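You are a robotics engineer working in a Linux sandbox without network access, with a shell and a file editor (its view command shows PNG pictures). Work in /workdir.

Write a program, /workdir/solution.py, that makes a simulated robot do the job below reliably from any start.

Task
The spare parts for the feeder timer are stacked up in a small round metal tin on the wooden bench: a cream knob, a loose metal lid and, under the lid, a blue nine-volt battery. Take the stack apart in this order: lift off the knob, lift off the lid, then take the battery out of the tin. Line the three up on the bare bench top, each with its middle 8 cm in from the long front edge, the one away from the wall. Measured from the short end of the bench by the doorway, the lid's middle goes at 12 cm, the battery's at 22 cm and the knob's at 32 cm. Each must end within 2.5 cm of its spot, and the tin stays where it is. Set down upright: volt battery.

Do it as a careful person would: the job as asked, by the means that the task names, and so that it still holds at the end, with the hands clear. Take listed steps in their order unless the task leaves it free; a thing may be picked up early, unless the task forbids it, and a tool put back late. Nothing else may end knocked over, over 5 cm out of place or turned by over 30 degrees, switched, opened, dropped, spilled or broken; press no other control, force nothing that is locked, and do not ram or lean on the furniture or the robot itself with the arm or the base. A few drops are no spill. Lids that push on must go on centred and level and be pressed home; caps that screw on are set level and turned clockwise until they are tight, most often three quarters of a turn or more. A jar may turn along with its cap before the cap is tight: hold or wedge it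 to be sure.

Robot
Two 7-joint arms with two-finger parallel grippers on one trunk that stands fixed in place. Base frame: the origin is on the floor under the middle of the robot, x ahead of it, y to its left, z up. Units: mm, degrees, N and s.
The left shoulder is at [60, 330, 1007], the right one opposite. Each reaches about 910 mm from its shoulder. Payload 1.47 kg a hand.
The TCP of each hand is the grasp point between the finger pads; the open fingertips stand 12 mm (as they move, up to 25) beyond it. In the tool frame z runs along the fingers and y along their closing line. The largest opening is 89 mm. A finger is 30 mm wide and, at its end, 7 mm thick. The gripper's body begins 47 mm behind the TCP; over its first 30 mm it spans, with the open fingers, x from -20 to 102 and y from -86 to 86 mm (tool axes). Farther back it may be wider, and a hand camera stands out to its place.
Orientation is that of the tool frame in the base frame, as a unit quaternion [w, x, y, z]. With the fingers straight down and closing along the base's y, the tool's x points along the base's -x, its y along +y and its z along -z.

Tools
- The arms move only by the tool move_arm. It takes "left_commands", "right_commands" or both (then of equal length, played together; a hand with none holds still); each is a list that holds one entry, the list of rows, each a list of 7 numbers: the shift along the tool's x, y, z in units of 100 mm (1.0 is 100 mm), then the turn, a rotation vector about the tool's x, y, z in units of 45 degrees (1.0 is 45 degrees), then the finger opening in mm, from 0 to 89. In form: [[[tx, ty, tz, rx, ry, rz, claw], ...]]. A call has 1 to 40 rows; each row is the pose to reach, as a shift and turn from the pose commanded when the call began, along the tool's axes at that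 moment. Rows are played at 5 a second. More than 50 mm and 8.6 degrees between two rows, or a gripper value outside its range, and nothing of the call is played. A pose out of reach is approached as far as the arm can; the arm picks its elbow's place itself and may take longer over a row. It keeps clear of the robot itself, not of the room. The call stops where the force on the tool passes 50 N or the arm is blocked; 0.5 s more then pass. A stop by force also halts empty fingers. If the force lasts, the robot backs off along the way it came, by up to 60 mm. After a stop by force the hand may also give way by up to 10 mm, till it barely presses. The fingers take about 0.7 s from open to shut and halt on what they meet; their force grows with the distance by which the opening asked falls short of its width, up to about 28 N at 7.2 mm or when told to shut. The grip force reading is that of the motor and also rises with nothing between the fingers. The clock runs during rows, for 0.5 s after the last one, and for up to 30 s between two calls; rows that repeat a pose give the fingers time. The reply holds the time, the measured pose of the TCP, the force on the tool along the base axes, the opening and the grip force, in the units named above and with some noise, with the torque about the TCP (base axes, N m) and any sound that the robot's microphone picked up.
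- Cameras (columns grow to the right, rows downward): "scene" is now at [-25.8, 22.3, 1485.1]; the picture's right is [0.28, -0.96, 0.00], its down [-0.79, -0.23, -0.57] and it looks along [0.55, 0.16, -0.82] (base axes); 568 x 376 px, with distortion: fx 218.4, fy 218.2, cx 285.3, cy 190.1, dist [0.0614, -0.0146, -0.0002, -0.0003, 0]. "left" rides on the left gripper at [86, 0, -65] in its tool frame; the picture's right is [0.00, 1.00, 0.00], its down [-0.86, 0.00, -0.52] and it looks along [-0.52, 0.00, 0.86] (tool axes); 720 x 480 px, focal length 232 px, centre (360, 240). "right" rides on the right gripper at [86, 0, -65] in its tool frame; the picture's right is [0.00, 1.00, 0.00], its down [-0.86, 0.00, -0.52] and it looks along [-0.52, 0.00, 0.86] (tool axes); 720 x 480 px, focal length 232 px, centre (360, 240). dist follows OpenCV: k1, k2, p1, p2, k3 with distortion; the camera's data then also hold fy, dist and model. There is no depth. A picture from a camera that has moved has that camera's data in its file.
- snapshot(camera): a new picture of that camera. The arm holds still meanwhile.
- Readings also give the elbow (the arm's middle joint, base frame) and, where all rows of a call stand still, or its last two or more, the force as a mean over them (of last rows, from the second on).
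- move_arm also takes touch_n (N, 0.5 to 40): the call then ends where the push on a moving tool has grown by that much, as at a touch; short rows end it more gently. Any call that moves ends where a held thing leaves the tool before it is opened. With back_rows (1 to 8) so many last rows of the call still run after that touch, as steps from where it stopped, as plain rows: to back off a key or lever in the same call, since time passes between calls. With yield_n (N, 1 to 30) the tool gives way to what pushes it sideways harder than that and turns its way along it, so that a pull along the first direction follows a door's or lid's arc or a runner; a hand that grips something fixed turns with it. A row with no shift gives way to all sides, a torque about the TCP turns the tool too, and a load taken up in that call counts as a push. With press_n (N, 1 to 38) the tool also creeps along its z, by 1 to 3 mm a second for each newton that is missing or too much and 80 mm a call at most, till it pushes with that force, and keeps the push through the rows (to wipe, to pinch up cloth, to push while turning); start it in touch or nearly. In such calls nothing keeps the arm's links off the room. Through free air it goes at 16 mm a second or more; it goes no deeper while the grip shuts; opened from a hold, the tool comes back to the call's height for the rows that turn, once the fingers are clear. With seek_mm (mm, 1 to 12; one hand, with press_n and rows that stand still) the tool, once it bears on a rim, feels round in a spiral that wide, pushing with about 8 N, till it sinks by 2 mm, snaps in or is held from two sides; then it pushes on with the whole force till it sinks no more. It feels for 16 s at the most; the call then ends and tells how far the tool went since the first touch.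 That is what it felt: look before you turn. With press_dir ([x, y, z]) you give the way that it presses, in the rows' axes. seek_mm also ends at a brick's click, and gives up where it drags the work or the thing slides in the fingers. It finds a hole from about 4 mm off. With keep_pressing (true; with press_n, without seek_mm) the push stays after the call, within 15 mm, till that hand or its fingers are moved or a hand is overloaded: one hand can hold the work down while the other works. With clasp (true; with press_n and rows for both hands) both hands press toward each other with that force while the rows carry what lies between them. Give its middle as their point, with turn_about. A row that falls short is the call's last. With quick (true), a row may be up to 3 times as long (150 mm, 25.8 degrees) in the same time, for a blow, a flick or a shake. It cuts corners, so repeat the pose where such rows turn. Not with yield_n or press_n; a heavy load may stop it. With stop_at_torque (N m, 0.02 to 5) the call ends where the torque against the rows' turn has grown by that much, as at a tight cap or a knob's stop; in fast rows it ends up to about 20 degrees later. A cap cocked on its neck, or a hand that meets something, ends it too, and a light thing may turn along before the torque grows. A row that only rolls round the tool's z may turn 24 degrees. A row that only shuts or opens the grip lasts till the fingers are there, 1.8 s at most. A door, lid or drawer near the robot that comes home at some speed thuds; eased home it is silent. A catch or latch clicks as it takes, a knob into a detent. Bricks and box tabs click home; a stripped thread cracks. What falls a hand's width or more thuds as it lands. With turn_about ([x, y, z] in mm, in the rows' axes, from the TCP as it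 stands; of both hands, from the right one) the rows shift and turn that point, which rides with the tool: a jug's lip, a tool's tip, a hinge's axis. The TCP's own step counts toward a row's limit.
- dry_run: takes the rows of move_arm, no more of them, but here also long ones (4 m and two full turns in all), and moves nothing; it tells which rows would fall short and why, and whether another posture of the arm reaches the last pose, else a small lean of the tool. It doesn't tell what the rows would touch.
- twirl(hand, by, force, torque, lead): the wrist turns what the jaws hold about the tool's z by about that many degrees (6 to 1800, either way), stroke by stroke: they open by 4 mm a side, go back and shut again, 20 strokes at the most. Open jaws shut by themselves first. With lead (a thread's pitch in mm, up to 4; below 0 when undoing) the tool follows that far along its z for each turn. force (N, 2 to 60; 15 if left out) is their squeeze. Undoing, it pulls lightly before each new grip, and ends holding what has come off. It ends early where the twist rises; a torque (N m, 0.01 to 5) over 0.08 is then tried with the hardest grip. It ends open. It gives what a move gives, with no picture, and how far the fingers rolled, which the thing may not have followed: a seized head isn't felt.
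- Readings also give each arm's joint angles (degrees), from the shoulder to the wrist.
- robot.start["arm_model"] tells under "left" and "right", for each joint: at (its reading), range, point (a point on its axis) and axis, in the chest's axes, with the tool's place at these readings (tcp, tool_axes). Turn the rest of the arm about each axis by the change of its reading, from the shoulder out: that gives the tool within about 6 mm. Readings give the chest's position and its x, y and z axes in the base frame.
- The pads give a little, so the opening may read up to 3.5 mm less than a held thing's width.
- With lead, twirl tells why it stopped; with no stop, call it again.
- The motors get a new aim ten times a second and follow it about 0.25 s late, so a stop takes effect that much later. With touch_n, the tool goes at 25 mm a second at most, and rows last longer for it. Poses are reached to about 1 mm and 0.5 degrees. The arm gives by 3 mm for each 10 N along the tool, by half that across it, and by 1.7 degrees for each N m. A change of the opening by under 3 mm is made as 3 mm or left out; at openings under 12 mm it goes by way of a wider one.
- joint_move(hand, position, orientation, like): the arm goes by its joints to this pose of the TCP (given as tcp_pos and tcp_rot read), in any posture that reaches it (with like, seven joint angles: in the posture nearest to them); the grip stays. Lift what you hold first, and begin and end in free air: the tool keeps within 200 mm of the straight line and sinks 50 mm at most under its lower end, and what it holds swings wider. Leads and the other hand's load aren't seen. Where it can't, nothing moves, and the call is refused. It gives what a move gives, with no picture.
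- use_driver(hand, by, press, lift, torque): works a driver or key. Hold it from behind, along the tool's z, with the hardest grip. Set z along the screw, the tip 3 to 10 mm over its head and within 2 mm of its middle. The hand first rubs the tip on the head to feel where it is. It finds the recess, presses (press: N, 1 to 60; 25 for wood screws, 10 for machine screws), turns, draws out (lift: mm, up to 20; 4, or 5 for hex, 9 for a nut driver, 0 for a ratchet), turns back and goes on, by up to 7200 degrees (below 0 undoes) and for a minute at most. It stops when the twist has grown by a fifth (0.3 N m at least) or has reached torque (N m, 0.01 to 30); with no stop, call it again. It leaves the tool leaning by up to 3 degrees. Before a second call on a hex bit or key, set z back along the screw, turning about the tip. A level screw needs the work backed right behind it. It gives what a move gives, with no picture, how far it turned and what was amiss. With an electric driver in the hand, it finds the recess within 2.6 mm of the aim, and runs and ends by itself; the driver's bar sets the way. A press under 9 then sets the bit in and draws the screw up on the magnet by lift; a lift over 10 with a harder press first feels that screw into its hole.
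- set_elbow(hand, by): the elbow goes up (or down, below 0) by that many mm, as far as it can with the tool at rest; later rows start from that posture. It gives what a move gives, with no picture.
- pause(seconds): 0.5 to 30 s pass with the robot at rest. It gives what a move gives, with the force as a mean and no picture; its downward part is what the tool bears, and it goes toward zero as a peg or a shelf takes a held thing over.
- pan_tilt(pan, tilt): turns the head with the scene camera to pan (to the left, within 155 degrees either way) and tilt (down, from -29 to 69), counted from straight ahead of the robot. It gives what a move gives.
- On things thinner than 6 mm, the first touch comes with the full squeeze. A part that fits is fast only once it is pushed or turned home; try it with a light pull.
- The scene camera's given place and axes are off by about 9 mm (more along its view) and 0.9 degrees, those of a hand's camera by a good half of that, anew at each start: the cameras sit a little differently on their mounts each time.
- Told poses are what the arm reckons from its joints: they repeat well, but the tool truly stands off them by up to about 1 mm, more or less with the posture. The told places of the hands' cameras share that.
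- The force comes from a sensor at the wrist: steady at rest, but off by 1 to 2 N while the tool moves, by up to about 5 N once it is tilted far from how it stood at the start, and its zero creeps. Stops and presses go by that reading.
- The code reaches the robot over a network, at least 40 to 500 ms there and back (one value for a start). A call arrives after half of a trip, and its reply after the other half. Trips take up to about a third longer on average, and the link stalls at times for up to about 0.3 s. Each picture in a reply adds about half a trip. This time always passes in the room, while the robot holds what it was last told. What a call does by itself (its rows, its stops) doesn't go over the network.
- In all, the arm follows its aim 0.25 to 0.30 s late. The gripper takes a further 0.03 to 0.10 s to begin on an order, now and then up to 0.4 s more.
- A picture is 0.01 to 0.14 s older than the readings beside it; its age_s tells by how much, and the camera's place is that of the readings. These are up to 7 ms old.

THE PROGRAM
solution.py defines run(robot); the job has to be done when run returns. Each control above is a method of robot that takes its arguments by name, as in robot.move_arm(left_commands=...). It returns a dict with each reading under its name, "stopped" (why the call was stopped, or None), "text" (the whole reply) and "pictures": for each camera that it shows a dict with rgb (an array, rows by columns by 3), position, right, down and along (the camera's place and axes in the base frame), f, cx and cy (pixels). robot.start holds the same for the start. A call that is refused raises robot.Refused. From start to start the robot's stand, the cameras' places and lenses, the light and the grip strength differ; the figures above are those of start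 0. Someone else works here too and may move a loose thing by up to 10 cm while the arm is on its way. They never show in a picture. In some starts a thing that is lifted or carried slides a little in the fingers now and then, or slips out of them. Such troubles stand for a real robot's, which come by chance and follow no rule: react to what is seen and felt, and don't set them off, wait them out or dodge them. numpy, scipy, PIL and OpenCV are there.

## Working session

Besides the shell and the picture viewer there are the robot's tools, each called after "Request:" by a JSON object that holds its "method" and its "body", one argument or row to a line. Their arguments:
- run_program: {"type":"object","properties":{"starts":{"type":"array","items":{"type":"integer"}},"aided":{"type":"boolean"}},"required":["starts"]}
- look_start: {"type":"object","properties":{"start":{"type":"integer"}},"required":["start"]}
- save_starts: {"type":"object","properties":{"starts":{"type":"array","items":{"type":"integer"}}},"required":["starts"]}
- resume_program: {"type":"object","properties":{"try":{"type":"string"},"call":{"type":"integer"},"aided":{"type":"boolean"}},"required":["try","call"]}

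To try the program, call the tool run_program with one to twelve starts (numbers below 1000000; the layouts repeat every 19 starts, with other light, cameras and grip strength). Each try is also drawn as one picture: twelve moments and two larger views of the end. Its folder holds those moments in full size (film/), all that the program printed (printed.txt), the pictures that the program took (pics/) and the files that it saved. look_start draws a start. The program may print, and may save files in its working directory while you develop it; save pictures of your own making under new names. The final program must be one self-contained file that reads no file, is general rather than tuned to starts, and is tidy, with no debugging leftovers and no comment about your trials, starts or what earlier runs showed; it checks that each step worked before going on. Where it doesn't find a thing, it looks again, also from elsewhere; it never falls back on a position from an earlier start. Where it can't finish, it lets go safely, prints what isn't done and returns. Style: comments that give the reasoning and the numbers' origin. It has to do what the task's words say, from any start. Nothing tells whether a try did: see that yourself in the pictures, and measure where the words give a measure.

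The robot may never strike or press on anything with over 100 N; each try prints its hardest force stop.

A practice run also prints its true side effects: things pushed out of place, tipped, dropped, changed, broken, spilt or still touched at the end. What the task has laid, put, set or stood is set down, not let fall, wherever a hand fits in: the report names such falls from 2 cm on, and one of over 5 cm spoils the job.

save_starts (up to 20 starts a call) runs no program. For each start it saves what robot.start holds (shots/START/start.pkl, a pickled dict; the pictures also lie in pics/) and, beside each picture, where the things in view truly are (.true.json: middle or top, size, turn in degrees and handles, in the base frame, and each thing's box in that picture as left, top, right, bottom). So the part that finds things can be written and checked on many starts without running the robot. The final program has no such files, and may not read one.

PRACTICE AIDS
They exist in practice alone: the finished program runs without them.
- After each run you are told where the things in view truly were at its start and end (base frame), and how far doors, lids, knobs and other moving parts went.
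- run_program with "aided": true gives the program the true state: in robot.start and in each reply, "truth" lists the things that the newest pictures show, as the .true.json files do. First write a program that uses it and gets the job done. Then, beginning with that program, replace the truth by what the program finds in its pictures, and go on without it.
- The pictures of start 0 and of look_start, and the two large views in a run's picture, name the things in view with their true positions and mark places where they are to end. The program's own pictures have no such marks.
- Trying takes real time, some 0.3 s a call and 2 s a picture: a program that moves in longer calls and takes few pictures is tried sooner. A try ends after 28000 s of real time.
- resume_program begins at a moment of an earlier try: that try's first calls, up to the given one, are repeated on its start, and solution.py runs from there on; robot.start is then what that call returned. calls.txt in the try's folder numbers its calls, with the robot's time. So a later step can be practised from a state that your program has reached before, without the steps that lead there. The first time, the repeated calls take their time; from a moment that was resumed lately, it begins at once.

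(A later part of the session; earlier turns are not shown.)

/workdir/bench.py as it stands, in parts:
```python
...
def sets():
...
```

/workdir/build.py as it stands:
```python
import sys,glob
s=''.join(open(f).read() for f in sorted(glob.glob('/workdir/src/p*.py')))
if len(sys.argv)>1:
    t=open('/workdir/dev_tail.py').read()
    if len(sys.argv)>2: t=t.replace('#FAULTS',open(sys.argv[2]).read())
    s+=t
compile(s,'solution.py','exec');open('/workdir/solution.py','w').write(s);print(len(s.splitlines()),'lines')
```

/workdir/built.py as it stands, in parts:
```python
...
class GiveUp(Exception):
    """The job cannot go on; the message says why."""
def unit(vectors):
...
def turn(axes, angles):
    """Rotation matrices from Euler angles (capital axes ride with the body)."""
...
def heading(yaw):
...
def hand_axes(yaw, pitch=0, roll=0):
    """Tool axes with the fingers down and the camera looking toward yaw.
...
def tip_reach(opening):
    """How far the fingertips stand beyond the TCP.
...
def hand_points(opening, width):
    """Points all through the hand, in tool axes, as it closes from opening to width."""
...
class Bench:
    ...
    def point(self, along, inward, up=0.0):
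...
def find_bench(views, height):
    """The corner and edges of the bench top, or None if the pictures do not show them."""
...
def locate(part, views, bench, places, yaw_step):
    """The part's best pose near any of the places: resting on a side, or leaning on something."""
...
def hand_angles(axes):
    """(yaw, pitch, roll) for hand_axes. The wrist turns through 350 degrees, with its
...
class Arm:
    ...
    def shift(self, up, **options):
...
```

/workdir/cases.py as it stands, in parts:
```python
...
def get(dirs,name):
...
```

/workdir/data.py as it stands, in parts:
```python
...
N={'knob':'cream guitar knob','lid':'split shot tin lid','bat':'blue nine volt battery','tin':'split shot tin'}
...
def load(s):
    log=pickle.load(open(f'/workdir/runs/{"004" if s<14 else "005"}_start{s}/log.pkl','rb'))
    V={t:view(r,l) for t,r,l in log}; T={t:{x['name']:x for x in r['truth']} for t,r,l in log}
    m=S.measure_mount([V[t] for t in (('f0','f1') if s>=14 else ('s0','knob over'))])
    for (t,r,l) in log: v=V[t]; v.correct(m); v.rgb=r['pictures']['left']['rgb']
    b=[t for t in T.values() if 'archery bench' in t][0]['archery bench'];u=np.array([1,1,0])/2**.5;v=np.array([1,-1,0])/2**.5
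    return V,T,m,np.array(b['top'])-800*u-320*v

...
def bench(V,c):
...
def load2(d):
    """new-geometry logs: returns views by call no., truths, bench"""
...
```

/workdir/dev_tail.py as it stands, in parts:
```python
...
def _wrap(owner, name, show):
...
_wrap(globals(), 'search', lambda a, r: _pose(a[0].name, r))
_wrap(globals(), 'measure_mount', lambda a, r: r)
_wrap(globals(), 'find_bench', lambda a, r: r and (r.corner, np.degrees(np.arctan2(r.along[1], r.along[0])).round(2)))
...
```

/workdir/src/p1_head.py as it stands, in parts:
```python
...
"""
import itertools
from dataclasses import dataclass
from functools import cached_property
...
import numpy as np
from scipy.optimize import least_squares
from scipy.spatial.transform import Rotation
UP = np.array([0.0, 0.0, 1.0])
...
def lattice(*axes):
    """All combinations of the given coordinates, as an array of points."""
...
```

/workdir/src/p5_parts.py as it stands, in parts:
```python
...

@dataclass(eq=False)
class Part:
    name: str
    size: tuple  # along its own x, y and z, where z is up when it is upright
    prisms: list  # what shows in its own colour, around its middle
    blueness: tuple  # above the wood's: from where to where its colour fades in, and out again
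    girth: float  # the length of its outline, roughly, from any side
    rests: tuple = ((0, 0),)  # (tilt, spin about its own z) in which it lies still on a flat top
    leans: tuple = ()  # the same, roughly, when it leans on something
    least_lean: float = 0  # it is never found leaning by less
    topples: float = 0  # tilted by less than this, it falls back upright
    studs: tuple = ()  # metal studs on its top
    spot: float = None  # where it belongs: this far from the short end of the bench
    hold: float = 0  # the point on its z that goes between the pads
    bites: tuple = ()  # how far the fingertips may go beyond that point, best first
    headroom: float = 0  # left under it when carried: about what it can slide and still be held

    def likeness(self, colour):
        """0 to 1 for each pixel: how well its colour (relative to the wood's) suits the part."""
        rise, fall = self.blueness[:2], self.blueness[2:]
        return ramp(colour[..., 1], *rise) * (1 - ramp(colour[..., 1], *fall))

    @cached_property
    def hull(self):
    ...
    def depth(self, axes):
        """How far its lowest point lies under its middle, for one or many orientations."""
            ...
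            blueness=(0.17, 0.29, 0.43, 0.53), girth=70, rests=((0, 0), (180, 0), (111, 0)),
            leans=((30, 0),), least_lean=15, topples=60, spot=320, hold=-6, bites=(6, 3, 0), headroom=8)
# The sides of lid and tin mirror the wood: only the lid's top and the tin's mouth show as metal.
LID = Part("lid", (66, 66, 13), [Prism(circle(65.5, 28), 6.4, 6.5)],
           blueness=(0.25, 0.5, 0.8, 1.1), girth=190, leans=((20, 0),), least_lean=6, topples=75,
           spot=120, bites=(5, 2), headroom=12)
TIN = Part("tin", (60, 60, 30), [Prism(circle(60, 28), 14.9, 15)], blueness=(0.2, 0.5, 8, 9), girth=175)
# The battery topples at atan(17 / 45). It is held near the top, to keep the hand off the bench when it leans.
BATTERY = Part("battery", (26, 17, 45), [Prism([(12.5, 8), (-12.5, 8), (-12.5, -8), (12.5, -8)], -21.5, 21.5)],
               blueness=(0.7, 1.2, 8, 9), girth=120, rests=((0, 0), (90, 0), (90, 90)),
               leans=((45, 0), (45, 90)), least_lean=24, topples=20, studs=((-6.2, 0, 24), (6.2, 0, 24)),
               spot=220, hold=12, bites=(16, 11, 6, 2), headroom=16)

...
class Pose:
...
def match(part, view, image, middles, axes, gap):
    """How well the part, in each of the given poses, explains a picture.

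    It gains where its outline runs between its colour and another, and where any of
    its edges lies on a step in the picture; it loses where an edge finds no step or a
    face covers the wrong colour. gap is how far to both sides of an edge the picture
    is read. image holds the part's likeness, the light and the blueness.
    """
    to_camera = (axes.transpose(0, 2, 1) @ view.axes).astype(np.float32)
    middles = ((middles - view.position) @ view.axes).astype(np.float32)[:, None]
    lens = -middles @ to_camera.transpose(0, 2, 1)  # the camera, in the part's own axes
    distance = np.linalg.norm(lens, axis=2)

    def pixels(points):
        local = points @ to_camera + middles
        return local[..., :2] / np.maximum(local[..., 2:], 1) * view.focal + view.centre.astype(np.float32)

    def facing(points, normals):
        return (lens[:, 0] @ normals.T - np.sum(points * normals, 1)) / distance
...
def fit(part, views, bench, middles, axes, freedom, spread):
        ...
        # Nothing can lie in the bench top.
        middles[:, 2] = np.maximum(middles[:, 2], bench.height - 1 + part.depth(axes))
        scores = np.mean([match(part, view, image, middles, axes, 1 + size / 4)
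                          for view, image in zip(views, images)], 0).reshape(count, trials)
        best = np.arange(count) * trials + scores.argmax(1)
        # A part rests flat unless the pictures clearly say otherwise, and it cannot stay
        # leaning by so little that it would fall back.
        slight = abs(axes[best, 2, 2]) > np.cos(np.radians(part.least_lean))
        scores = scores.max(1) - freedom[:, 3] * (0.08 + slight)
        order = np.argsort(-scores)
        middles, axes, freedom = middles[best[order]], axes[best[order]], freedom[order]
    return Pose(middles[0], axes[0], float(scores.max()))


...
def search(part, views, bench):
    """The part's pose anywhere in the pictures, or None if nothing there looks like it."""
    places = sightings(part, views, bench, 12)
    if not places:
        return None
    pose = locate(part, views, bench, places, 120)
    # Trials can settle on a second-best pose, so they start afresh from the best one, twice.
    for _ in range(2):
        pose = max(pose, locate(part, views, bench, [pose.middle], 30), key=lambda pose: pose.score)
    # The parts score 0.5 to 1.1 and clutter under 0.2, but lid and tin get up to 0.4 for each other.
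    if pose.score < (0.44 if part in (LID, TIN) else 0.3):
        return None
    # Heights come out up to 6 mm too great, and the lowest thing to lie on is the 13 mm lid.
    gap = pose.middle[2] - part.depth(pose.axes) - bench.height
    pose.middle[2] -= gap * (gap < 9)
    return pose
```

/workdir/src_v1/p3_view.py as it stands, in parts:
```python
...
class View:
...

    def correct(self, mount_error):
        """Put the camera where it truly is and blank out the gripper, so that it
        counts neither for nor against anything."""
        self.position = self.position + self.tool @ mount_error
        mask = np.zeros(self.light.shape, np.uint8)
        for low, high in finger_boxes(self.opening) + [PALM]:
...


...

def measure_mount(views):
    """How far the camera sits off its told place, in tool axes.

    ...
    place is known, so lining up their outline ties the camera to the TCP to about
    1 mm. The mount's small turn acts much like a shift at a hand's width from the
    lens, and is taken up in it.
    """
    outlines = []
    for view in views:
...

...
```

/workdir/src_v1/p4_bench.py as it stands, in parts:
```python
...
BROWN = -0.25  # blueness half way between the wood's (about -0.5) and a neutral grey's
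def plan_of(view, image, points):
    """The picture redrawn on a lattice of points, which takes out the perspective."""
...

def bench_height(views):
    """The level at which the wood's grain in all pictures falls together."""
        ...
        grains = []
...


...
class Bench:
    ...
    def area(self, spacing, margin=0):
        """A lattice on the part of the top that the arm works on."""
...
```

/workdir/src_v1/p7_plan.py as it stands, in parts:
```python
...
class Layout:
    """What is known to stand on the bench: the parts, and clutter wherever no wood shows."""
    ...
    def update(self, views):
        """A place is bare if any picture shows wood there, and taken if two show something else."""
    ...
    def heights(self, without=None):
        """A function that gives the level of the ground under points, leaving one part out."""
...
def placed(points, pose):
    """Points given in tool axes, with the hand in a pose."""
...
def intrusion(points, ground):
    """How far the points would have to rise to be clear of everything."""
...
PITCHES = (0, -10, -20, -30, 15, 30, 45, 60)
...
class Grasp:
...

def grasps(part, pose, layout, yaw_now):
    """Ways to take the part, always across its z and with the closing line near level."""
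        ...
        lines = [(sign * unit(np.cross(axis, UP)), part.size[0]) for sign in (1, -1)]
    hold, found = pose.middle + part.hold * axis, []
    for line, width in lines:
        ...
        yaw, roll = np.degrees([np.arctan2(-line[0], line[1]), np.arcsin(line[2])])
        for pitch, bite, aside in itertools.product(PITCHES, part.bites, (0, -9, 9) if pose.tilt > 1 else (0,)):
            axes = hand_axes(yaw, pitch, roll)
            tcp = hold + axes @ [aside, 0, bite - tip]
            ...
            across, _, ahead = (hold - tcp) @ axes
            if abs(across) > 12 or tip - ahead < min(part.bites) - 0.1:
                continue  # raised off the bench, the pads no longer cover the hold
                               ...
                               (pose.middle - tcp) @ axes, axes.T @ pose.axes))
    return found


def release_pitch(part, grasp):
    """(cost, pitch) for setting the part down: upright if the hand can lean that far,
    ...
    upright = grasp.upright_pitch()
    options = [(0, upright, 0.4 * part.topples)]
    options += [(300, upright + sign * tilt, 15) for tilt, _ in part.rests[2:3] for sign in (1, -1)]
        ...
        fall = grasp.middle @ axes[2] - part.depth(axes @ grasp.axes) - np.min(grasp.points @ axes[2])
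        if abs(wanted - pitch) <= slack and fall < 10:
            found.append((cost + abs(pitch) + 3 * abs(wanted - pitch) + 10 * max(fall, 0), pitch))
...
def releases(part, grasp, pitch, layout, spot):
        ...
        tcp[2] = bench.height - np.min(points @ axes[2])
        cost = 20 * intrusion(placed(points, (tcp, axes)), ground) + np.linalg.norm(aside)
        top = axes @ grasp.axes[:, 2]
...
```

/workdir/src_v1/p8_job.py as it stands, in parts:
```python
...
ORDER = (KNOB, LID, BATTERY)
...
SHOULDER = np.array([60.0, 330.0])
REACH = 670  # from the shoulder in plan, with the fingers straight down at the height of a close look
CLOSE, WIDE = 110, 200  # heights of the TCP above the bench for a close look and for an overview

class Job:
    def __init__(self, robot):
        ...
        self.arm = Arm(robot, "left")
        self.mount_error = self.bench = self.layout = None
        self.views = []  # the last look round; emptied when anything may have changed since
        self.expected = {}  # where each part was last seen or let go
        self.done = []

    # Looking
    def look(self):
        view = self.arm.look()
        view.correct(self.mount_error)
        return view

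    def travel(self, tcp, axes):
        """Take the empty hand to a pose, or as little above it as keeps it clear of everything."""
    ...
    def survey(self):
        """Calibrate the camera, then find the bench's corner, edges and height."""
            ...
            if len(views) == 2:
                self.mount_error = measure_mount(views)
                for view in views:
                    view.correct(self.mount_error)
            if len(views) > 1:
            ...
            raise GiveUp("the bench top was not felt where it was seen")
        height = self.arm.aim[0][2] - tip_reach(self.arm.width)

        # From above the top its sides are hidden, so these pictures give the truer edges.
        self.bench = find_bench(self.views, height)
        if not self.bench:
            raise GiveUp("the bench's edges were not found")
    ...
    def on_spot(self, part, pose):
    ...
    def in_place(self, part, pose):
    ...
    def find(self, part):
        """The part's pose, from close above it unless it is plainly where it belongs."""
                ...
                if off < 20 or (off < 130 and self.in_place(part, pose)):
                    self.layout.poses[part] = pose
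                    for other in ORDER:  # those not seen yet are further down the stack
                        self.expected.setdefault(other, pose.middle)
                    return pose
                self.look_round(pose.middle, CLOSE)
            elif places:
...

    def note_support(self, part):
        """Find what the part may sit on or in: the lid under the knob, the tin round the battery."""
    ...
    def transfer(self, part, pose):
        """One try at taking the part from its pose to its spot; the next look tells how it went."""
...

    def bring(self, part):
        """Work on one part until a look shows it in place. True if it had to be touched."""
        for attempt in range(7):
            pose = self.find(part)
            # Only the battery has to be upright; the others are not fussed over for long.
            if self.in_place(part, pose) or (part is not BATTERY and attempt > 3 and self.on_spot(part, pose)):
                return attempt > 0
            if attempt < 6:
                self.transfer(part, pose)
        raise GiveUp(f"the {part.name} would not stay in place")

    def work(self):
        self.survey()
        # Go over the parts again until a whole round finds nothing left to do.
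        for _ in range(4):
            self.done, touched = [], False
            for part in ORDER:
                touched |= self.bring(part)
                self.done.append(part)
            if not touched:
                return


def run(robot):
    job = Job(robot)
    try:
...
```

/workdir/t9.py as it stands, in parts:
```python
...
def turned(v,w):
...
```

```bash
cd /workdir && python - <<'EOF'
def sub(p,*pairs):
    s=open(p).read()
    for a,b in zip(pairs[::2],pairs[1::2]):
        assert a in s,(p,a[:60]); s=s.replace(a,b)
    open(p,'w').write(s)
sub('src/p1_head.py','import itertools\n','import copy\nimport itertools\n','import least_squares','import least_squares, minimize')
sub('src/p3_view.py','''    def correct(self, mount_error):
        """Put the camera where it truly is and blank out the gripper, so that it
        counts neither for nor against anything."""
        self.position = self.position + self.tool @ mount_error
''','''    def turned(self, by):
        """This picture with the camera swung about the TCP, which leaves the fingers where they show."""
        view, swing = copy.copy(self), Rotation.from_rotvec(self.tool @ by, degrees=True).as_matrix()
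        view.position, view.axes = self.tcp + swing @ (self.position - self.tcp), swing @ self.axes
        return view

    def correct(self, mount_shift):
        """Put the camera where it truly is and blank out the gripper, so that it
        counts neither for nor against anything."""
        self.position = self.position + self.tool @ mount_shift
''','def measure_mount(views)','def measure_mount_shift(views)','''    1 mm. The mount's small turn acts much like a shift at a hand's width from the
    lens, and is taken up in it.
''','''    1 mm. What the mount's small turn does at the fingers is taken up in this shift.
''')
s=open('src/p4_bench.py').read();a=s.index('def bench_height');b=s.index('@dataclass\nclass Bench')
s=s[:a]+'''def grain_agreement(views, points):
    """How well the wood's grain in the pictures falls together on a lattice of points."""
    grains = []
    for view in views:
        plan = plan_of(view, view.colour, points)
        light = np.nan_to_num(plan[..., 0])
        grain = cv2.GaussianBlur(light, (0, 0), 0.7) - cv2.GaussianBlur(light, (0, 0), 2)
        brown = cv2.erode(np.uint8(plan[..., 1] < BROWN), np.ones((7, 7), np.uint8))
        grains.append(np.tanh(grain / 0.02) * brown)  # capped at the grain's own 2 percent
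    return np.sum(np.sum(grains, 0) ** 2 - np.sum(np.square(grains), 0))


def bench_height(views):
    """The level, from a low table's up to the hand's, at which the grain agrees best."""
    points = lattice(np.arange(150, 950, 4), np.arange(-450, 450, 4), [0])[:, :, 0]
    return max(range(600, 1080, 4), key=lambda height: grain_agreement(views, points + height * UP))


def measure_mount_turn(views, bench):
    """The camera's turn on its mount: the one at which the grain agrees best, once the
    bench's height is known. Each degree of it would put a part 2 mm off."""
    def discord(by, points):
        return -grain_agreement([view.turned(by) for view in views], points)

    coarse, steps = bench.area(5), np.arange(-1.5, 1.6, 0.5)  # three times the usual error
    start = min(lattice(steps, steps, steps).reshape(-1, 3), key=lambda by: discord(by, coarse))
    options = {"initial_simplex": start + 0.3 * np.eye(4, 3), "maxfev": 100}
    return minimize(discord, start, (bench.area(2.5),), "Nelder-Mead", options=options).x


'''+s[b:];open('src/p4_bench.py','w').write(s)
sub('src/p5_parts.py','(12.5, -8)], -21.5, 21.5)]','(12.5, -8)], -21.5, 22.5)]','((-6.2, 0, 24), (6.2, 0, 24))','((-6.2, 0, 25), (6.2, 0, 25))')
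sub('data.py','S.measure_mount(','S.measure_mount_shift(','''astype(np.float32)
    return V,T,b''','''astype(np.float32)
    w=S.measure_mount_turn([V[k] for k in ks[:5]],b);V={k:v.turned(w) for k,v in V.items()}
    return V,T,b''','''    return V,T,m,np.array(b['top'])-800*u-320*v''','''    c=np.array(b['top'])-800*u-320*v
    if s>=14: w=S.measure_mount_turn([V[k] for k in('f0','f1','o0','o1','o2')],S.Bench(c,u,v));V={k:x.turned(w) for k,x in V.items()}
    return V,T,m,c''')
sub('dev_tail.py',"_wrap(globals(), 'measure_mount', lambda a, r: r)","_wrap(globals(), 'measure_mount_shift', lambda a, r: r)\n_wrap(globals(), 'measure_mount_turn', lambda a, r: r)")
EOF
(python bench.py bat,knob,lid,tin 0 > /tmp/a.txt & python bench.py bat,knob,lid,tin 1 > /tmp/b.txt; wait); cat /tmp/a.txt /tmp/b.txt
```

```text
knob 29 mean [0.94 0.61 0.54 4.23] min [ 0.76  0.26 -0.89  3.84] max [1.11 1.54 2.08 4.5 ]
lid 23 mean [0.89 0.66 0.22 2.2 ] min [ 0.79  0.15 -0.96  1.94] max [0.93 2.03 1.07 2.45]
bat 20 mean [ 0.9   0.79 -1.65  2.28] min [ 0.67  0.19 -3.5   1.9 ] max [1.18 1.91 0.5  3.84]
tin 10 mean [0.81 0.65 0.   1.24] min [0.74 0.07 0.   1.13] max [0.88 1.87 0.   1.3 ]
17lid lid score 0.94 [0.3 0.1 0.5] tilt 0/180
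17bat bat score 1.00 [-0.8  1.2 -4.8] tilt 43/41
21bat bat score 0.80 [-5.9  6.3 -2.2] tilt 26/0
knob 21 mean [0.99 0.81 0.78 4.16] min [0.87 0.09 0.17 3.82] max [1.1  2.14 2.45 4.42]
lid 23 mean [0.89 0.85 0.37 2.22] min [ 0.82  0.1  -0.73  1.96] max [0.94 2.49 0.86 2.69]
bat 13 mean [ 0.87  1.68 -2.12  2.22] min [ 0.74  0.19 -4.79  1.86] max [1.07 8.59 0.5  2.86]
tin 8 mean [0.82 0.8  0.   1.25] min [0.79 0.26 0.   1.1 ] max [0.84 2.13 0.   1.33]
```

```bash
cd /workdir && cat > t10.py <<'EOF'
import sys;sys.argv=['','bat',sys.argv[1]]
from bench import *
B=S.BATTERY;r0,l0=B.rests,B.leans
for tag,vs,T,b in sets():
    t=T.get(N['bat']);l=T.get(N['lid'])
    if not t or t['centre'][2]<904 or np.linalg.norm(np.array(t['centre'][:2])-np.mean([v.tcp[:2] for v in vs],0))>80 or (l and l['centre'][2]>915): continue
    o=[]
    for B.rests,B.leans in((r0,()),((),l0)):
        p=max((S.locate(B,vs,b,[np.array(t['centre'],float)],30) for _ in range(3)),key=lambda p:p.score);o.append((p.score+.08*bool(B.leans),p.tilt,p.middle[2]-t['centre'][2]))
    print(tag,t['tilt'],'rest %.2f t%.0f z%.1f'%o[0],'lean %.2f t%.0f z%.1f'%o[1],'diff %.2f'%(o[1][0]-o[0][0]),flush=True)
EOF
(python t10.py 0 > /tmp/a.txt & python t10.py 1 > /tmp/b.txt; wait); cat /tmp/a.txt /tmp/b.txt
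```

```text
16bat 0 rest 0.93 t0 z1.8 lean 0.63 t26 z2.2 diff -0.30
20bat 0 rest 0.79 t0 z1.2 lean 0.83 t32 z3.7 diff 0.03
22bat 0 rest 0.79 t0 z1.3 lean 0.67 t42 z5.8 diff -0.12
24bat 0 rest 0.95 t0 z1.3 lean 0.59 t43 z1.1 diff -0.36
007_start26@79 0 rest 0.84 t0 z2.8 lean 0.72 t26 z3.7 diff -0.12
007_start26@91 0 rest 0.86 t0 z2.5 lean 0.56 t47 z8.5 diff -0.30
008_start28@69 0 rest 0.88 t0 z1.3 lean 0.59 t45 z8.1 diff -0.29
008_start30@69 0 rest 0.76 t0 z0.4 lean 0.49 t45 z6.5 diff -0.27
008_start30@85 0 rest 0.84 t0 z0.8 lean 0.54 t29 z-0.1 diff -0.30
008_start30@100 0 rest 0.81 t0 z1.1 lean 0.57 t32 z4.2 diff -0.24
17bat 41 rest 0.50 t90 z-9.1 lean 1.08 t43 z-0.4 diff 0.58
19bat 51 rest 0.55 t90 z1.8 lean 0.94 t49 z1.4 diff 0.39
21bat 0 rest 0.74 t0 z0.6 lean 0.87 t26 z1.0 diff 0.13
25bat 0 rest 0.85 t0 z0.0 lean 0.54 t25 z1.5 diff -0.30
008_start27@69 0 rest 0.88 t0 z1.9 lean 0.53 t26 z3.5 diff -0.34
008_start29@69 0 rest 0.78 t0 z2.9 lean 0.72 t24 z2.8 diff -0.06
008_start29@84 0 rest 0.74 t0 z0.5 lean 0.48 t30 z1.5 diff -0.27
008_start31@69 0 rest 0.79 t0 z2.6 lean 0.48 t44 z8.6 diff -0.31
```

```bash
cd /workdir && cat > ed.py <<'EOF'
def sub(p,*pairs):
    s=open(p).read()
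    for a,b in zip(pairs[::2],pairs[1::2]):
        assert s.count(a)==1,(p,s.count(a),a[:70]); s=s.replace(a,b)
    open(p,'w').write(s)
def span(p,start,end,new):
    s=open(p).read();a=s.index(start);b=s.index(end,a) if end else len(s);open(p,'w').write(s[:a]+new+s[b:])
EOF
python - <<'EOF'
from ed import *
p='src/p5_parts.py'
sub(p,"(0.08 + slight)","(part.lean_margin + slight)",
"    topples: float = 0  # tilted","    lean_margin: float = 0.08  # by how much a leaning pose has to outscore the resting ones\n    topples: float = 0  # tilted",
"least_lean=24, topples=20, studs=((-6.2, 0, 25), (6.2, 0, 25)),\n               spot=220,","least_lean=24, lean_margin=0.22, topples=20,\n               studs=((-6.2, 0, 25), (6.2, 0, 25)), spot=220,")
span(p,"    if pose.score < (0.44",None,'''    return pose if pose.score > (0.44 if part in (LID, TIN) else 0.3) else None


def end_facing(pose, view):
    """Cosine of the angle at which a picture shows the part's top; below 0, its bottom."""
    return float(unit(view.position - pose.middle) @ pose.axes[:, 2])


def metal_share(pose, view, bench):
    """How much of the middle of the battery's end that faces the camera is not blue."""
    level = np.sign(end_facing(pose, view)) * BATTERY.size[2] / 2
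    patch = lattice(np.arange(-9, 10), np.arange(-4, 5), [level])[:, :, 0]
    blueness = plan_of(view, view.colour - bench.wood, pose.middle + patch @ pose.axes.T)[..., 1]
    return float(np.mean(blueness < 0.8))


''')
EOF
cat > t11.py <<'EOF'
import sys;sys.argv=['','bat',sys.argv[1]]
from bench import *
for tag,vs,T,b in sets():
    t=T.get(N['bat']);l=T.get(N['lid'])
    if not t or np.linalg.norm(np.array(t['centre'][:2])-np.mean([v.tcp[:2] for v in vs],0))>130 or (l and l['centre'][2]>915): continue
    p=S.search(S.BATTERY,vs,b)
    print(tag,t['tilt'],p and ('%.0f'%p.tilt,['%.2f:%.2f'%(S.end_facing(p,v),S.metal_share(p,v,b)) for v in vs]),flush=True)
EOF
(python t11.py 0 > /tmp/a.txt & python t11.py 1 > /tmp/b.txt; wait); cat /tmp/a.txt /tmp/b.txt | tr -d "'(),[]" | awk '{printf "%-62s%s", $0, (NR%2?"":"\n")}'
```

```text
14lid 0 0 0.84:0.36 0.78:1.00 0.71:0.25                       14bat 0 0 0.95:0.29 0.94:0.33 0.86:0.25                       
16lid 0 0 0.89:0.37 0.77:0.33 0.64:0.22                       16bat 0 0 0.95:0.30 0.95:0.34 0.87:0.33                       
18knob 90 90 -0.32:1.00 -0.16:1.00 0.24:0.11                  18lid 90 90 -0.20:1.00 -0.02:0.27 0.30:0.32                   
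18bat 90 90 -0.25:1.00 -0.06:0.27 0.32:0.20                   20knob 0 0 0.94:0.00 0.89:0.36 0.70:0.27                      
20lid 0 0 0.87:0.37 0.76:0.29 0.63:0.14                       20bat 0 0 0.95:0.30 0.95:0.32 0.87:0.32                       
22knob 0 0 0.85:0.35 0.92:0.00 0.82:0.37                      22lid 0 0 0.93:0.00 0.87:0.41 0.70:0.20                       
22bat 0 0 0.95:0.33 0.95:0.33 0.86:0.33                       24knob 0 0 0.91:0.35 0.93:0.00 0.78:0.32                      
24lid 0 0 0.87:0.01 0.76:0.33 0.62:0.23                       24bat 0 0 0.95:0.31 0.95:0.33 0.86:0.34                       
007_start26@79 0 0 0.86:0.27 0.86:0.37 0.86:0.39              007_start26@91 0 0 0.86:0.37 0.86:0.39 0.86:0.29              
007_start26@107 0 0 0.81:0.28 0.96:0.30 0.83:0.28             007_start26@113 0 0 0.87:0.36 0.87:0.35 0.87:0.26             
007_start26@133 0 0 0.87:0.26 0.87:0.37 0.87:0.38             008_start28@69 0 0 0.86:0.39 0.86:0.35 0.86:0.31              
008_start28@87 0 0 0.87:0.29 0.87:0.35 0.87:0.34              008_start30@69 0 0 0.85:0.39 0.85:0.39 0.85:0.27              
008_start30@85 0 0 0.83:0.26 0.88:0.39 0.85:0.41              008_start30@100 0 0 0.87:0.42 0.85:0.41 0.83:0.28             
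008_start30@118 0 0 0.86:0.26 0.86:0.33 0.86:0.39             010_start18@24 90 90 0.34:0.42 -0.22:1.00 0.23:0.12           
010_start18@30 90 90 0.08:0.00 0.52:0.46 0.05:0.00            010_start18@36 90 90 -0.02:0.39 0.49:0.50 -0.03:0.16          
010_start18@54 90 90 -0.18:0.44 0.36:0.93 -0.13:0.34          010_start18@72 90 90 0.13:0.00 -0.36:1.00 0.18:0.00           
010_start18@90 90 90 0.18:0.00 -0.35:1.00 0.14:0.00           010_start18@108 90 90 0.13:0.00 -0.36:1.00 0.18:0.00          
010_start18@114 90 90 -0.02:0.02 0.50:0.44 -0.02:0.43         010_start18@126 90 90 0.22:0.02 -0.23:1.00 0.34:0.48          
010_start18@132 90 90 -0.16:0.99 0.43:0.88 -0.12:0.81         010_start18@150 90 90 0.29:0.11 -0.17:1.00 0.42:0.48          
010_start18@156 90 90 -0.12:1.00 0.47:0.79 -0.10:0.57         010_start18@172 90 90 0.05:0.00 -0.46:1.00 0.19:0.02          
010_start18@190 180 0 0.88:0.00 0.88:0.00 0.88:0.00           010_start18@196 180 0 0.65:0.00 0.73:0.00 0.99:0.00           
010_start18@214 180 0 0.99:0.00 0.73:0.00 0.65:0.00           010_start18@232 180 0 0.65:0.00 0.73:0.00 0.99:0.00           
010_start18@250 180 0 0.99:0.00 0.73:0.00 0.65:0.00           010_start18@268 180 0 0.65:0.00 0.73:0.00 0.99:0.00           
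15knob 90 90 -0.15:1.00 0.02:0.00 0.05:0.00                   15lid 90 90 0.17:0.00 0.31:0.71 0.30:0.45                     
15bat 90 90 0.10:0.00 0.27:0.64 0.29:0.58                     17knob 41 90 0.26:0.00 0.31:0.00 0.49:0.18                    
17lid 41 42 0.78:0.33 0.66:0.23 0.43:0.00                     17bat 41 43 0.89:0.36 0.86:0.35 0.62:0.26                     
19lid 51 51 0.24:0.11 0.06:0.00 -0.02:1.00                    19bat 51 48 0.58:0.15 0.41:0.25 0.28:0.00                     
21knob 0 0 0.92:0.00 0.83:0.39 0.65:0.00                      21lid 0 0 0.85:0.16 0.73:0.25 0.59:0.12                       
21bat 0 0 0.95:0.28 0.95:0.30 0.87:0.28                       23knob 90 90 0.02:0.00 0.10:0.00 0.38:0.42                    
23lid 90 90 0.46:0.77 0.39:0.78 0.15:0.00                     23bat 90 90 -0.25:0.94 -0.18:1.00 0.10:0.06                   
25lid 0 0 0.87:0.00 0.76:0.33 0.63:0.13                       25bat 0 0 0.96:0.30 0.96:0.35 0.89:0.34                       
008_start27@69 0 0 0.86:0.33 0.87:0.36 0.86:0.28              008_start27@87 0 0 0.87:0.29 0.87:0.35 0.87:0.36              
008_start29@69 0 0 0.87:0.41 0.87:0.36 0.87:0.33              008_start29@84 0 0 0.90:0.32 0.86:0.35 0.85:0.42              
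008_start29@102 0 0 0.88:0.38 0.88:0.36 0.88:0.29             008_start31@69 0 0 0.86:0.41 0.87:0.37 0.86:0.30              
008_start31@87 0 0 0.87:0.27 0.87:0.33 0.87:0.39              008_start31@93 0 0 1.00:0.39 0.73:0.26 0.66:0.32              
008_start31@99 0 0 0.95:0.35 0.81:0.29 0.64:0.32              
```

```bash
cd /workdir && python - <<'EOF'
from ed import *
p='src/p5_parts.py'
span(p,"def metal_share",None,'''def tell_ends(pose, views, bench):
    """The battery's pose, turned end for end if need be to bring its terminals to the top.

    The terminals take up 25 percent or more of the middle of their end; the other is all blue.
    """
    side = np.sign(max((end_facing(pose, view) for view in views), key=abs))
    patch = pose.middle + lattice(np.arange(-9, 10), np.arange(-4, 5), [22 * side])[:, :, 0] @ pose.axes.T
    metal = max((np.mean(plan_of(view, view.colour, patch)[..., 1] - bench.wood[1] < 0.8)
                 for view in views if side * end_facing(pose, view) > 0.6), default=None)
    if metal is None or (metal > 0.12) == (side > 0):
        return pose
    return Pose(pose.middle, pose.axes * [1, -1, -1], pose.score)


''')
p='src/p7_plan.py'
sub(p,"0.4 * part.topples","0.5 * part.topples","and fall < 10:","and fall < 15:","(0, -9, 9) if","(0, -5, 5, -10, 10) if")
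p='src/p8_job.py'
sub(p,"self.mount_error = self.bench = self.layout = None","self.mount_shift, self.mount_turn = np.zeros(3), np.zeros(3)\n        self.bench = self.layout = self.looked_at = None",
"""        view.correct(self.mount_error)
        return view
""","""        view.correct(self.mount_shift)
        return view.turned(self.mount_turn)
""",
"""                self.mount_error = measure_mount(views)
                for view in views:
                    view.correct(self.mount_error)""","""                self.mount_shift = measure_mount_shift(views)
                for view in views:
                    view.correct(self.mount_shift)""",
"""        height = self.arm.aim[0][2] - tip_reach(self.arm.width)

        # From above the top its sides are hidden, so these pictures give the truer edges.
        self.bench = find_bench(self.views, height)
""","""        self.bench.corner[2] = self.arm.aim[0][2] - tip_reach(self.arm.width)
        self.mount_turn = measure_mount_turn(views + self.views, self.bench)
        self.views = [view.turned(self.mount_turn) for view in self.views]

        # From above the top its sides are hidden, so these pictures give the truer edges.
        self.bench = find_bench(self.views, self.bench.height)
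""",
"""                    self.layout.poses[part] = pose
                    for other in ORDER:  # those not seen yet are further down the stack
                        self.expected.setdefault(other, pose.middle)
                    return pose
""","""                    self.layout.poses[part] = pose
                    for other in ORDER:  # those not seen yet are further down the stack
                        self.expected.setdefault(other, pose.middle)
                    return tell_ends(pose, self.views + self.look_at_end(pose), bench) if part is BATTERY else pose
""",
"""    def note_support(self""","""    def look_at_end(self, pose):
        \"\"\"A picture of one end of the battery, if it lies so low that the others show neither well.\"\"\"
        if max(abs(end_facing(pose, view)) for view in self.views) > 0.7:
            return []
        ground, options = self.layout.heights(without=BATTERY), []
        for end in (pose.axes[:, 2], -pose.axes[:, 2]):
            # From 80 mm off and 55 up, the camera looks down on the end at under 40 degrees.
            out = unit(end * [1, 1, 0])
            tcp = np.r_[(pose.middle + 80 * out)[:2], self.bench.height + 55]
            sight = pose.middle + 22 * end + np.outer(np.arange(0, 60, 3), out + 0.75 * UP)
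            # The upper end is best, then one that nothing hides, then the nearer one.
            cost = -100 * end[2] + max(intrusion(sight, ground), 0) + np.linalg.norm(tcp[:2] - SHOULDER) / 100
            options.append((cost, tcp, np.degrees(np.arctan2(-out[1], -out[0]))))
        _, tcp, yaw = min(options, key=lambda option: option[0])
        self.travel(tcp, hand_axes(yaw))
        return [self.look()]

    def note_support(self""",
"        self.done = []\n","        self.tries = dict.fromkeys(ORDER, 0)\n        self.done = []\n",
"CLOSE, WIDE = 110","MOST_TRIES = 12  # for each part: a slip may cost three, and may come more than once\nCLOSE, WIDE = 110")
span(p,"    def bring(self","\ndef run(",'''    def bring(self, part):
        """Work on one part until a look shows it in place."""
        while True:
            pose = self.find(part)
            # Only the battery has to be upright; the others are not fussed over for long.
            will_do = part is not BATTERY and self.tries[part] >= MOST_TRIES / 2 and self.on_spot(part, pose)
            if self.in_place(part, pose) or will_do:
                return
            if self.tries[part] == MOST_TRIES:
                raise GiveUp(f"the {part.name} would not stay in place")
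            self.tries[part] += 1
            self.transfer(part, pose)

    def work(self):
        self.survey()
        # Go over the parts again until a whole round finds nothing left to do.
        before = None
        while self.tries != before:
            self.done, before = [], dict(self.tries)
            for part in ORDER:
                self.bring(part)
                self.done.append(part)

''')
EOF
cat > t12.py <<'EOF'
from cases import *
np.set_printoptions(precision=1,suppress=True,linewidth=200)
V,T,b=load2('008_start27');ks=list(V);L=S.Layout(b);L.update([V[k] for k in ks[2:5]])
tin=np.array(T[ks[5]][N['tin']]['centre'],float);L.poses[S.TIN]=S.Pose(tin,np.eye(3))
def plan(part,pose):
    L.poses[part]=pose;o=[]
    for g in S.grasps(part,pose,L,45):
        c,p=S.release_pitch(part,g)
        if np.isfinite(c):o.append((g.cost+c,c,p,g))
    del L.poses[part]
    if not o: return 'none'
    tot,c,p,g=min(o,key=lambda x:x[0]);ax=S.hand_axes(0,p);fall=g.middle@ax[2]-part.depth(ax@g.axes)-np.min(g.points@ax[2])
    h=g.middle+part.hold*g.axes[:,2]
    return f'cost {g.cost:.0f}+{c:.0f} grasp {S.hand_angles(g.pose[1])} w{g.width} across {h[0]:.1f} bite {S.tip_reach(g.width)-h[2]:.1f} -> pitch {p:.0f} tilt {np.degrees(np.arccos((ax@g.axes)[2,2])):.0f} fall {fall:.1f}'
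for part,tilt,spin in((S.KNOB,111,0),(S.KNOB,121,0),(S.KNOB,180,0),(S.BATTERY,90,0),(S.BATTERY,90,90),(S.BATTERY,180,0),(S.LID,15,0)):
  for yaw in(0,135,230):
    ax=S.turn('ZYZ',(yaw,tilt,spin));m=b.point(220,80,part.depth(ax));print(part.name,tilt,spin,yaw,plan(part,S.Pose(m,ax)))
for tilt,spin,off,z in((41,90,6,910),(52,90,3,908),(45,0,4,910),(90,0,0,897),(90,90,0,892.5),(135,90,5,910),(180,0,8,906)):
  for yaw in(0,135,230):
    ax=S.turn('ZYZ',(yaw,tilt,spin));m=np.r_[(tin+off*S.heading(yaw)*np.sign(90.1-tilt))[:2],z];print('in tin',tilt,spin,yaw,plan(S.BATTERY,S.Pose(m,ax)))
EOF
python t12.py
```

```text
knob 111 0 0 cost 57+142 grasp [180. -20.   0.] w22 across -10.0 bite 0.0 -> pitch 70 tilt 21 fall 0.9
knob 111 0 135 cost 62+142 grasp [315. -20.   0.] w22 across -10.0 bite 0.0 -> pitch 70 tilt 21 fall 0.9
knob 111 0 230 cost 53+142 grasp [ 50. -20.   0.] w22 across -10.0 bite 0.0 -> pitch 70 tilt 21 fall 0.9
knob 121 0 0 cost 65+157 grasp [180. -30.   0.] w22 across -8.5 bite 0.4 -> pitch 70 tilt 21 fall 2.4
knob 121 0 135 cost 70+157 grasp [315. -30.   0.] w22 across -8.5 bite 0.4 -> pitch 70 tilt 21 fall 2.4
knob 121 0 230 cost 61+157 grasp [ 50. -30.   0.] w22 across -8.5 bite 0.4 -> pitch 70 tilt 21 fall 2.4
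knob 180 0 0 cost 60+324 grasp [45. 45.  0.] w22 across -1.4 bite 4.6 -> pitch -24 tilt 111 fall -0.7
knob 180 0 135 cost 60+324 grasp [45. 45.  0.] w22 across -1.4 bite 4.6 -> pitch -24 tilt 111 fall -0.4
knob 180 0 230 cost 60+324 grasp [45. 45.  0.] w22 across -1.4 bite 4.6 -> pitch -24 tilt 111 fall -0.7
battery 90 0 0 cost 82+30 grasp [ 0. 60.  0.] w17 across -10.9 bite 15.5 -> pitch -30 tilt 0 fall -8.1
battery 90 0 135 cost 83+30 grasp [135.  60.   0.] w17 across -10.9 bite 15.5 -> pitch -30 tilt 0 fall -8.1
battery 90 0 230 cost 87+30 grasp [230.  60.   0.] w17 across -10.9 bite 15.5 -> pitch -30 tilt 0 fall -8.1
battery 90 90 0 cost 66+70 grasp [180. -20.   0.] w26 across 1.4 bite 2.3 -> pitch 70 tilt 0 fall -16.6
battery 90 90 135 cost 105+30 grasp [135.  60.   0.] w26 across -11.4 bite 7.3 -> pitch -30 tilt 0 fall -15.0
battery 90 90 230 cost 62+70 grasp [ 50. -20.   0.] w26 across 1.4 bite 2.3 -> pitch 70 tilt 0 fall -16.6
battery 180 0 0 cost 62+370 grasp [  0. -20.   0.] w17 across -5.1 bite 2.6 -> pitch 70 tilt 90 fall -0.7
battery 180 0 135 cost 63+370 grasp [135. -20.   0.] w17 across -5.1 bite 2.6 -> pitch 70 tilt 90 fall -0.7
battery 180 0 230 cost 61+370 grasp [ 50. -20.   0.] w17 across -5.1 bite 2.6 -> pitch 70 tilt 90 fall -0.7
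lid 15 0 0 cost 50+0 grasp [ 0. 15.  0.] w66 across -0.0 bite 5.0 -> pitch 0 tilt 0 fall -1.5
lid 15 0 135 cost 51+0 grasp [135.  15.   0.] w66 across -0.0 bite 5.0 -> pitch 0 tilt 0 fall -1.5
lid 15 0 230 cost 43+5 grasp [ 50. -10.   0.] w66 across -0.0 bite 5.0 -> pitch 5 tilt nan fall -0.2
in tin 41 90 0 cost 38+41 grasp [180.   0.   0.] w26 across 0.0 bite 6.0 -> pitch 41 tilt 0 fall -20.1
in tin 41 90 135 cost 42+41 grasp [315.   0.   0.] w26 across -0.0 bite 6.0 -> pitch 41 tilt 0 fall -20.1
in tin 41 90 230 cost 33+41 grasp [50.  0.  0.] w26 across 0.0 bite 6.0 -> pitch 41 tilt 0 fall -20.1
in tin 52 90 0 cost 46+52 grasp [180.   0.   0.] w26 across 0.0 bite 2.0 -> pitch 52 tilt 0 fall -21.4
in tin 52 90 135 cost 50+52 grasp [315.   0.   0.] w26 across 0.0 bite 2.0 -> pitch 52 tilt 0 fall -21.4
in tin 52 90 230 cost 41+52 grasp [50.  0.  0.] w26 across 0.0 bite 2.0 -> pitch 52 tilt nan fall -21.4
in tin 45 0 0 cost 75+0 grasp [ 0. 45.  0.] w17 across -10.0 bite 11.0 -> pitch -0 tilt 0 fall -23.5
in tin 45 0 135 cost 77+0 grasp [135.  45.   0.] w17 across -10.0 bite 11.0 -> pitch -0 tilt 0 fall -23.5
in tin 45 0 230 cost 29+45 grasp [50.  0.  0.] w17 across 0.0 bite 6.0 -> pitch 45 tilt 0 fall -19.7
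in tin 90 0 0 cost 433+70 grasp [180. -20.   0.] w17 across 10.0 bite 2.0 -> pitch 70 tilt 0 fall -8.6
in tin 90 0 135 cost 438+70 grasp [315. -20.   0.] w17 across 10.0 bite 2.0 -> pitch 70 tilt 0 fall -8.6
in tin 90 0 230 cost 429+70 grasp [ 50. -20.   0.] w17 across 10.0 bite 2.0 -> pitch 70 tilt 0 fall -8.6
in tin 90 90 0 cost 519+70 grasp [180. -20.   0.] w26 across 10.0 bite 2.0 -> pitch 70 tilt 0 fall -8.6
in tin 90 90 135 cost 524+70 grasp [315. -20.   0.] w26 across 10.0 bite 2.0 -> pitch 70 tilt 0 fall -8.6
in tin 90 90 230 cost 515+70 grasp [ 50. -20.   0.] w26 across 10.0 bite 2.0 -> pitch 70 tilt 0 fall -8.6
in tin 135 90 0 cost 300+350 grasp [180.   0.   0.] w26 across -5.0 bite 2.0 -> pitch 45 tilt 90 fall 0.5
in tin 135 90 135 cost 305+350 grasp [315.   0.   0.] w26 across -5.0 bite 2.0 -> pitch 45 tilt 90 fall 0.5
in tin 135 90 230 cost 296+350 grasp [50.  0.  0.] w26 across -5.0 bite 2.0 -> pitch 45 tilt 90 fall 0.5
in tin 180 0 0 cost 404+347 grasp [ 0. 60.  0.] w17 across -10.0 bite 2.0 -> pitch -30 tilt 90 fall 1.7
in tin 180 0 135 cost 406+347 grasp [135.  60.   0.] w17 across -10.0 bite 2.0 -> pitch -30 tilt 90 fall 1.7
in tin 180 0 230 cost 409+347 grasp [230.  60.   0.] w17 across -10.0 bite 2.0 -> pitch -30 tilt 90 fall 1.7/workdir/t12.py:14: RuntimeWarning: invalid value encountered in arccos
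  return f'cost {g.cost:.0f}+{c:.0f} grasp {S.hand_angles(g.pose[1])} w{g.width} across {h[0]:.1f} bite {S.tip_reach(g.width)-h[2]:.1f} -> pitch {p:.0f} tilt {np.degrees(np.arccos((ax@g.axes)[2,2])):.0f} fall {fall:.1f}'
```

```bash
cd /workdir && python - <<'EOF'
from ed import *
p='src/p5_parts.py'
sub(p,"    headroom: float = 0  # left","    plays: tuple = ()  # how much wider than the part the fingers may open, best first\n    headroom: float = 0  # left",
"bites=(6, 3, 0), headroom=8","bites=(6, 3, 0), plays=(11,), headroom=8",
"bites=(5, 2), headroom=12","bites=(5, 2), plays=(23,), headroom=12",
"bites=(16, 11, 6, 2), headroom=16","bites=(16, 11, 6, 2), plays=(16, 8), headroom=16")
p='src/p7_plan.py'
span(p,"    hold, found = pose.middle","            axes = hand_axes(yaw, pitch, roll)",'''    upside_down = part is BATTERY and axis[2] < -0.3  # then its bottom is the end within reach
    hold, found = pose.middle + (-part.hold if upside_down else part.hold) * axis, []
    for (line, width), play in itertools.product(lines, part.plays):
        if abs(line[2]) > 0.5:
            continue
        points, tip = hand_points(width + play, width), tip_reach(width)
        yaw, roll = np.degrees([np.arctan2(-line[0], line[1]), np.arcsin(line[2])])
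        for pitch, bite, aside in itertools.product(PITCHES, part.bites, (0, -5, 5, -10, 10) if pose.tilt > 1 else (0,)):
''')
span(p,"            if abs(across) > 12","    return found",'''            bite = tip - ahead
            if abs(across) > 12 or bite < min(part.bites) - 0.1:
                continue  # raised off the bench, the pads no longer cover the hold
            # Costs count in degrees of lean: room comes first, then a deep grip (the pads end 2 mm short of the tips).
            cost = (20 * max(intrusion(placed(points, (tcp, axes)), ground), 0) + lean_cost(axes, layout.bench)
                    + 2 * (part.bites[0] - bite) + 20 * max(2.5 - bite, 0) + abs(across) + width / 2 - play
                    + abs(hand_angles(axes)[0] - yaw_now) / 30)
            found.append(Grasp(cost, (tcp, axes), width, width + play, points,
                               (pose.middle - tcp) @ axes, axes.T @ pose.axes))
''')
sub(p,"def grasps(",'''def lean_cost(axes, bench):
    """The hand's lean in degrees; it counts about triple toward the wall, where the tall things stand."""
    return np.degrees(np.arccos(min(-axes[2, 2], 1))) + 120 * max(-axes[:, 2] @ bench.inward, 0)


def grasps(''',
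"cost = 20 * intrusion(placed(points, (tcp, axes)), ground) + np.linalg.norm(aside)","cost = 20 * intrusion(placed(points, (tcp, axes)), ground) + lean_cost(axes, bench) + np.linalg.norm(aside)")
EOF
python t12.py 2>&1 | awk 'NR%3==0 || NR<3'; python build.py dev
```

```text
/workdir/t12.py:14: RuntimeWarning: invalid value encountered in arccos
  return f'cost {g.cost:.0f}+{c:.0f} grasp {S.hand_angles(g.pose[1])} w{g.width} across {h[0]:.1f} bite {S.tip_reach(g.width)-h[2]:.1f} -> pitch {p:.0f} tilt {np.degrees(np.arccos((ax@g.axes)[2,2])):.0f} fall {fall:.1f}'
knob 111 0 0 cost 79+152 grasp [180. -20.   0.] w22 across -9.7 bite 2.1 -> pitch 70 tilt 21 fall 1.9
knob 121 0 0 cost 139+157 grasp [180. -30.   0.] w22 across -8.5 bite 0.4 -> pitch 70 tilt 21 fall 2.4
knob 180 0 0 cost 49+324 grasp [45. 45.  0.] w22 across -1.4 bite 4.6 -> pitch -24 tilt 111 fall -0.7
battery 90 0 0 cost 65+70 grasp [180. -20.   0.] w17 across 1.4 bite 7.1 -> pitch 70 tilt 0 fall -15.0
battery 90 90 0 cost 80+70 grasp [180. -20.   0.] w26 across 3.0 bite 2.9 -> pitch 70 tilt 0 fall -14.9
battery 180 0 0 cost 24+370 grasp [  0. -20.   0.] w17 across -1.8 bite -6.6 -> pitch 70 tilt 90 fall -0.7
lid 15 0 0 cost 22+15 grasp [0. 0. 0.] w66 across 10.0 bite 5.0 -> pitch -15 tilt 0 fall -0.4
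in tin 41 90 0 cost 22+41 grasp [180.   0.   0.] w26 across 0.0 bite 6.0 -> pitch 41 tilt 0 fall -20.1
in tin 52 90 0 cost 40+52 grasp [180.   0.   0.] w26 across 0.0 bite 2.0 -> pitch 52 tilt 0 fall -21.4
in tin 45 0 0 cost 17+45 grasp [180.   0.   0.] w17 across 0.0 bite 6.0 -> pitch 45 tilt 0 fall -19.7
in tin 90 0 0 cost 50+300 grasp [0. 0. 0.] w17 across -10.0 bite 2.0 -> pitch 0 tilt 90 fall -10.5
in tin 90 90 0 cost 502+100 grasp [180. -10.   0.] w26 across 10.0 bite 2.0 -> pitch 70 tilt 10 fall -9.4
in tin 135 90 0 cost 32+345 grasp [180.   0.   0.] w26 across 7.0 bite -11.0 -> pitch 45 tilt 90 fall -0.2
in tin 180 0 0 cost 40+400 grasp [180. -10.   0.] w17 across -5.8 bite -7.6 -> pitch 70 tilt 100 fall -6.5
1204 lines
```

Request:
{"method": "resume_program", "body": {
  "try": "runs/005_start18",
  "call": 67,
  "aided": true
}}

```text
start 18: the program ran to its end; ended at 304 s after 93 calls; force stops 0; side effects: none; picture: runs/011_start18/film.png
truly, at the start (base frame, mm): cream guitar knob middle [622.0, -14.0, 939.0], turned 45.0 degrees; archery bench top [1110.0, 304.0, 880.0], turned 45.0 degrees; split shot tin lid middle [622.0, -14.0, 925.0], turned 45.0 degrees; blue nine volt battery middle [622.0, -14.0, 906.0], turned 45.0 degrees; split shot tin middle [622.0, -14.0, 895.0], turned 45.0 degrees; grain scale tare button middle [499.0, -156.0, 902.0], slid to -0.0 (shut 0.0, open 3.0); grain scale power button middle [552.0, -103.0, 902.0], slid to -0.0 (shut 0.0, open 3.0); grain scale middle [559.0, -163.0, 889.0], turned -135.0 degrees; feeder run time dial middle [659.0, -228.0, 915.0], turned to 0.0 degrees (shut 0.0, open 180.0); feeder spinner plate middle [735.0, -255.0, 997.0], turned to 0.0 degrees (shut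 0.0, open 360.0); game feeder timer test button middle [713.0, -176.0, 910.0], slid to -0.0 (shut 0.0, open 3.0); game feeder timer middle [735.0, -255.0, 930.0], turned -135.0 degrees; red memory card middle [713.0, 139.0, 881.0], turned -125.0 degrees
truly, at the end (base frame, mm): cream guitar knob middle [606.0, 135.0, 887.0], turned -169.0 degrees; split shot tin lid middle [461.0, -6.0, 886.0], turned 119.0 degrees; blue nine volt battery middle [533.0, 65.0, 902.0], turned -135.0 degrees; split shot tin middle [622.0, -14.0, 895.0], turned 45.0 degrees; grain scale power button middle [552.0, -103.0, 902.0], slid to -0.0 (shut 0.0, open 3.0); red memory card middle [713.0, 139.0, 881.0], turned -125.0 degrees; grain scale middle [559.0, -163.0, 889.0], turned -135.0 degrees; blue memory card middle [766.0, 178.0, 881.0], turned -145.0 degrees; game feeder timer test button middle [713.0, -176.0, 910.0], slid to -0.0 (shut 0.0, open 3.0); card viewer middle [841.0, 63.0, 898.0], turned -135.0 degrees; feeder run time dial middle [659.0, -228.0, 915.0], turned to 0.0 degrees (shut 0.0, open 180.0); feeder spinner plate middle [735.0, -255.0, 997.0], turned to 0.0 degrees (shut 0.0, open 360.0); game feeder timer middle [735.0, -255.0, 930.0], turned -135.0 degrees; fan light switch middle [644.0, -605.0, 1195.0], turned to -0.0 degrees (shut 0.0, open 50.0); fan wall switch middle [678.0, -571.0, 1205.0], turned to 50.0 degrees (shut 0.0, open 50.0); box call paddle middle [882.0, 330.0, 919.0], turned to 0.0 degrees (shut 0.0, open 46.0)
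truly, parts that move: grain scale tare button slides from 0 (shut) to 3 (open) mm: -0 at the start, -0 to -0 on the way, -0 at the end; grain scale power button slides from 0 (shut) to 3 (open) mm: -0 at the start, -0 to -0 on the way, -0 at the end; feeder run time dial turns from 0 (shut) to 180 (open) degrees: 0 at the start, 0 to 0 on the way, 0 at the end; feeder spinner plate turns from 0 (shut) to 360 (open) degrees: 0 at the start, 0 to 0 on the way, 0 at the end; game feeder timer test button slides from 0 (shut) to 3 (open) mm: -0 at the start, -0 to -0 on the way, -0 at the end; card viewer erase button slides from 0 (shut) to 3 (open) mm: -0 at the start, -0 to -0 on the way, -0 at the end; card viewer next button slides from 0 (shut) to 3 (open) mm: -0 at the start, -0 to -0 on the way, -0 at the end; card viewer power button slides from 0 (shut) to 3 (open) mm: -0 at the start, -0 to -0 on the way, -0 at the end
K111 L B90
```

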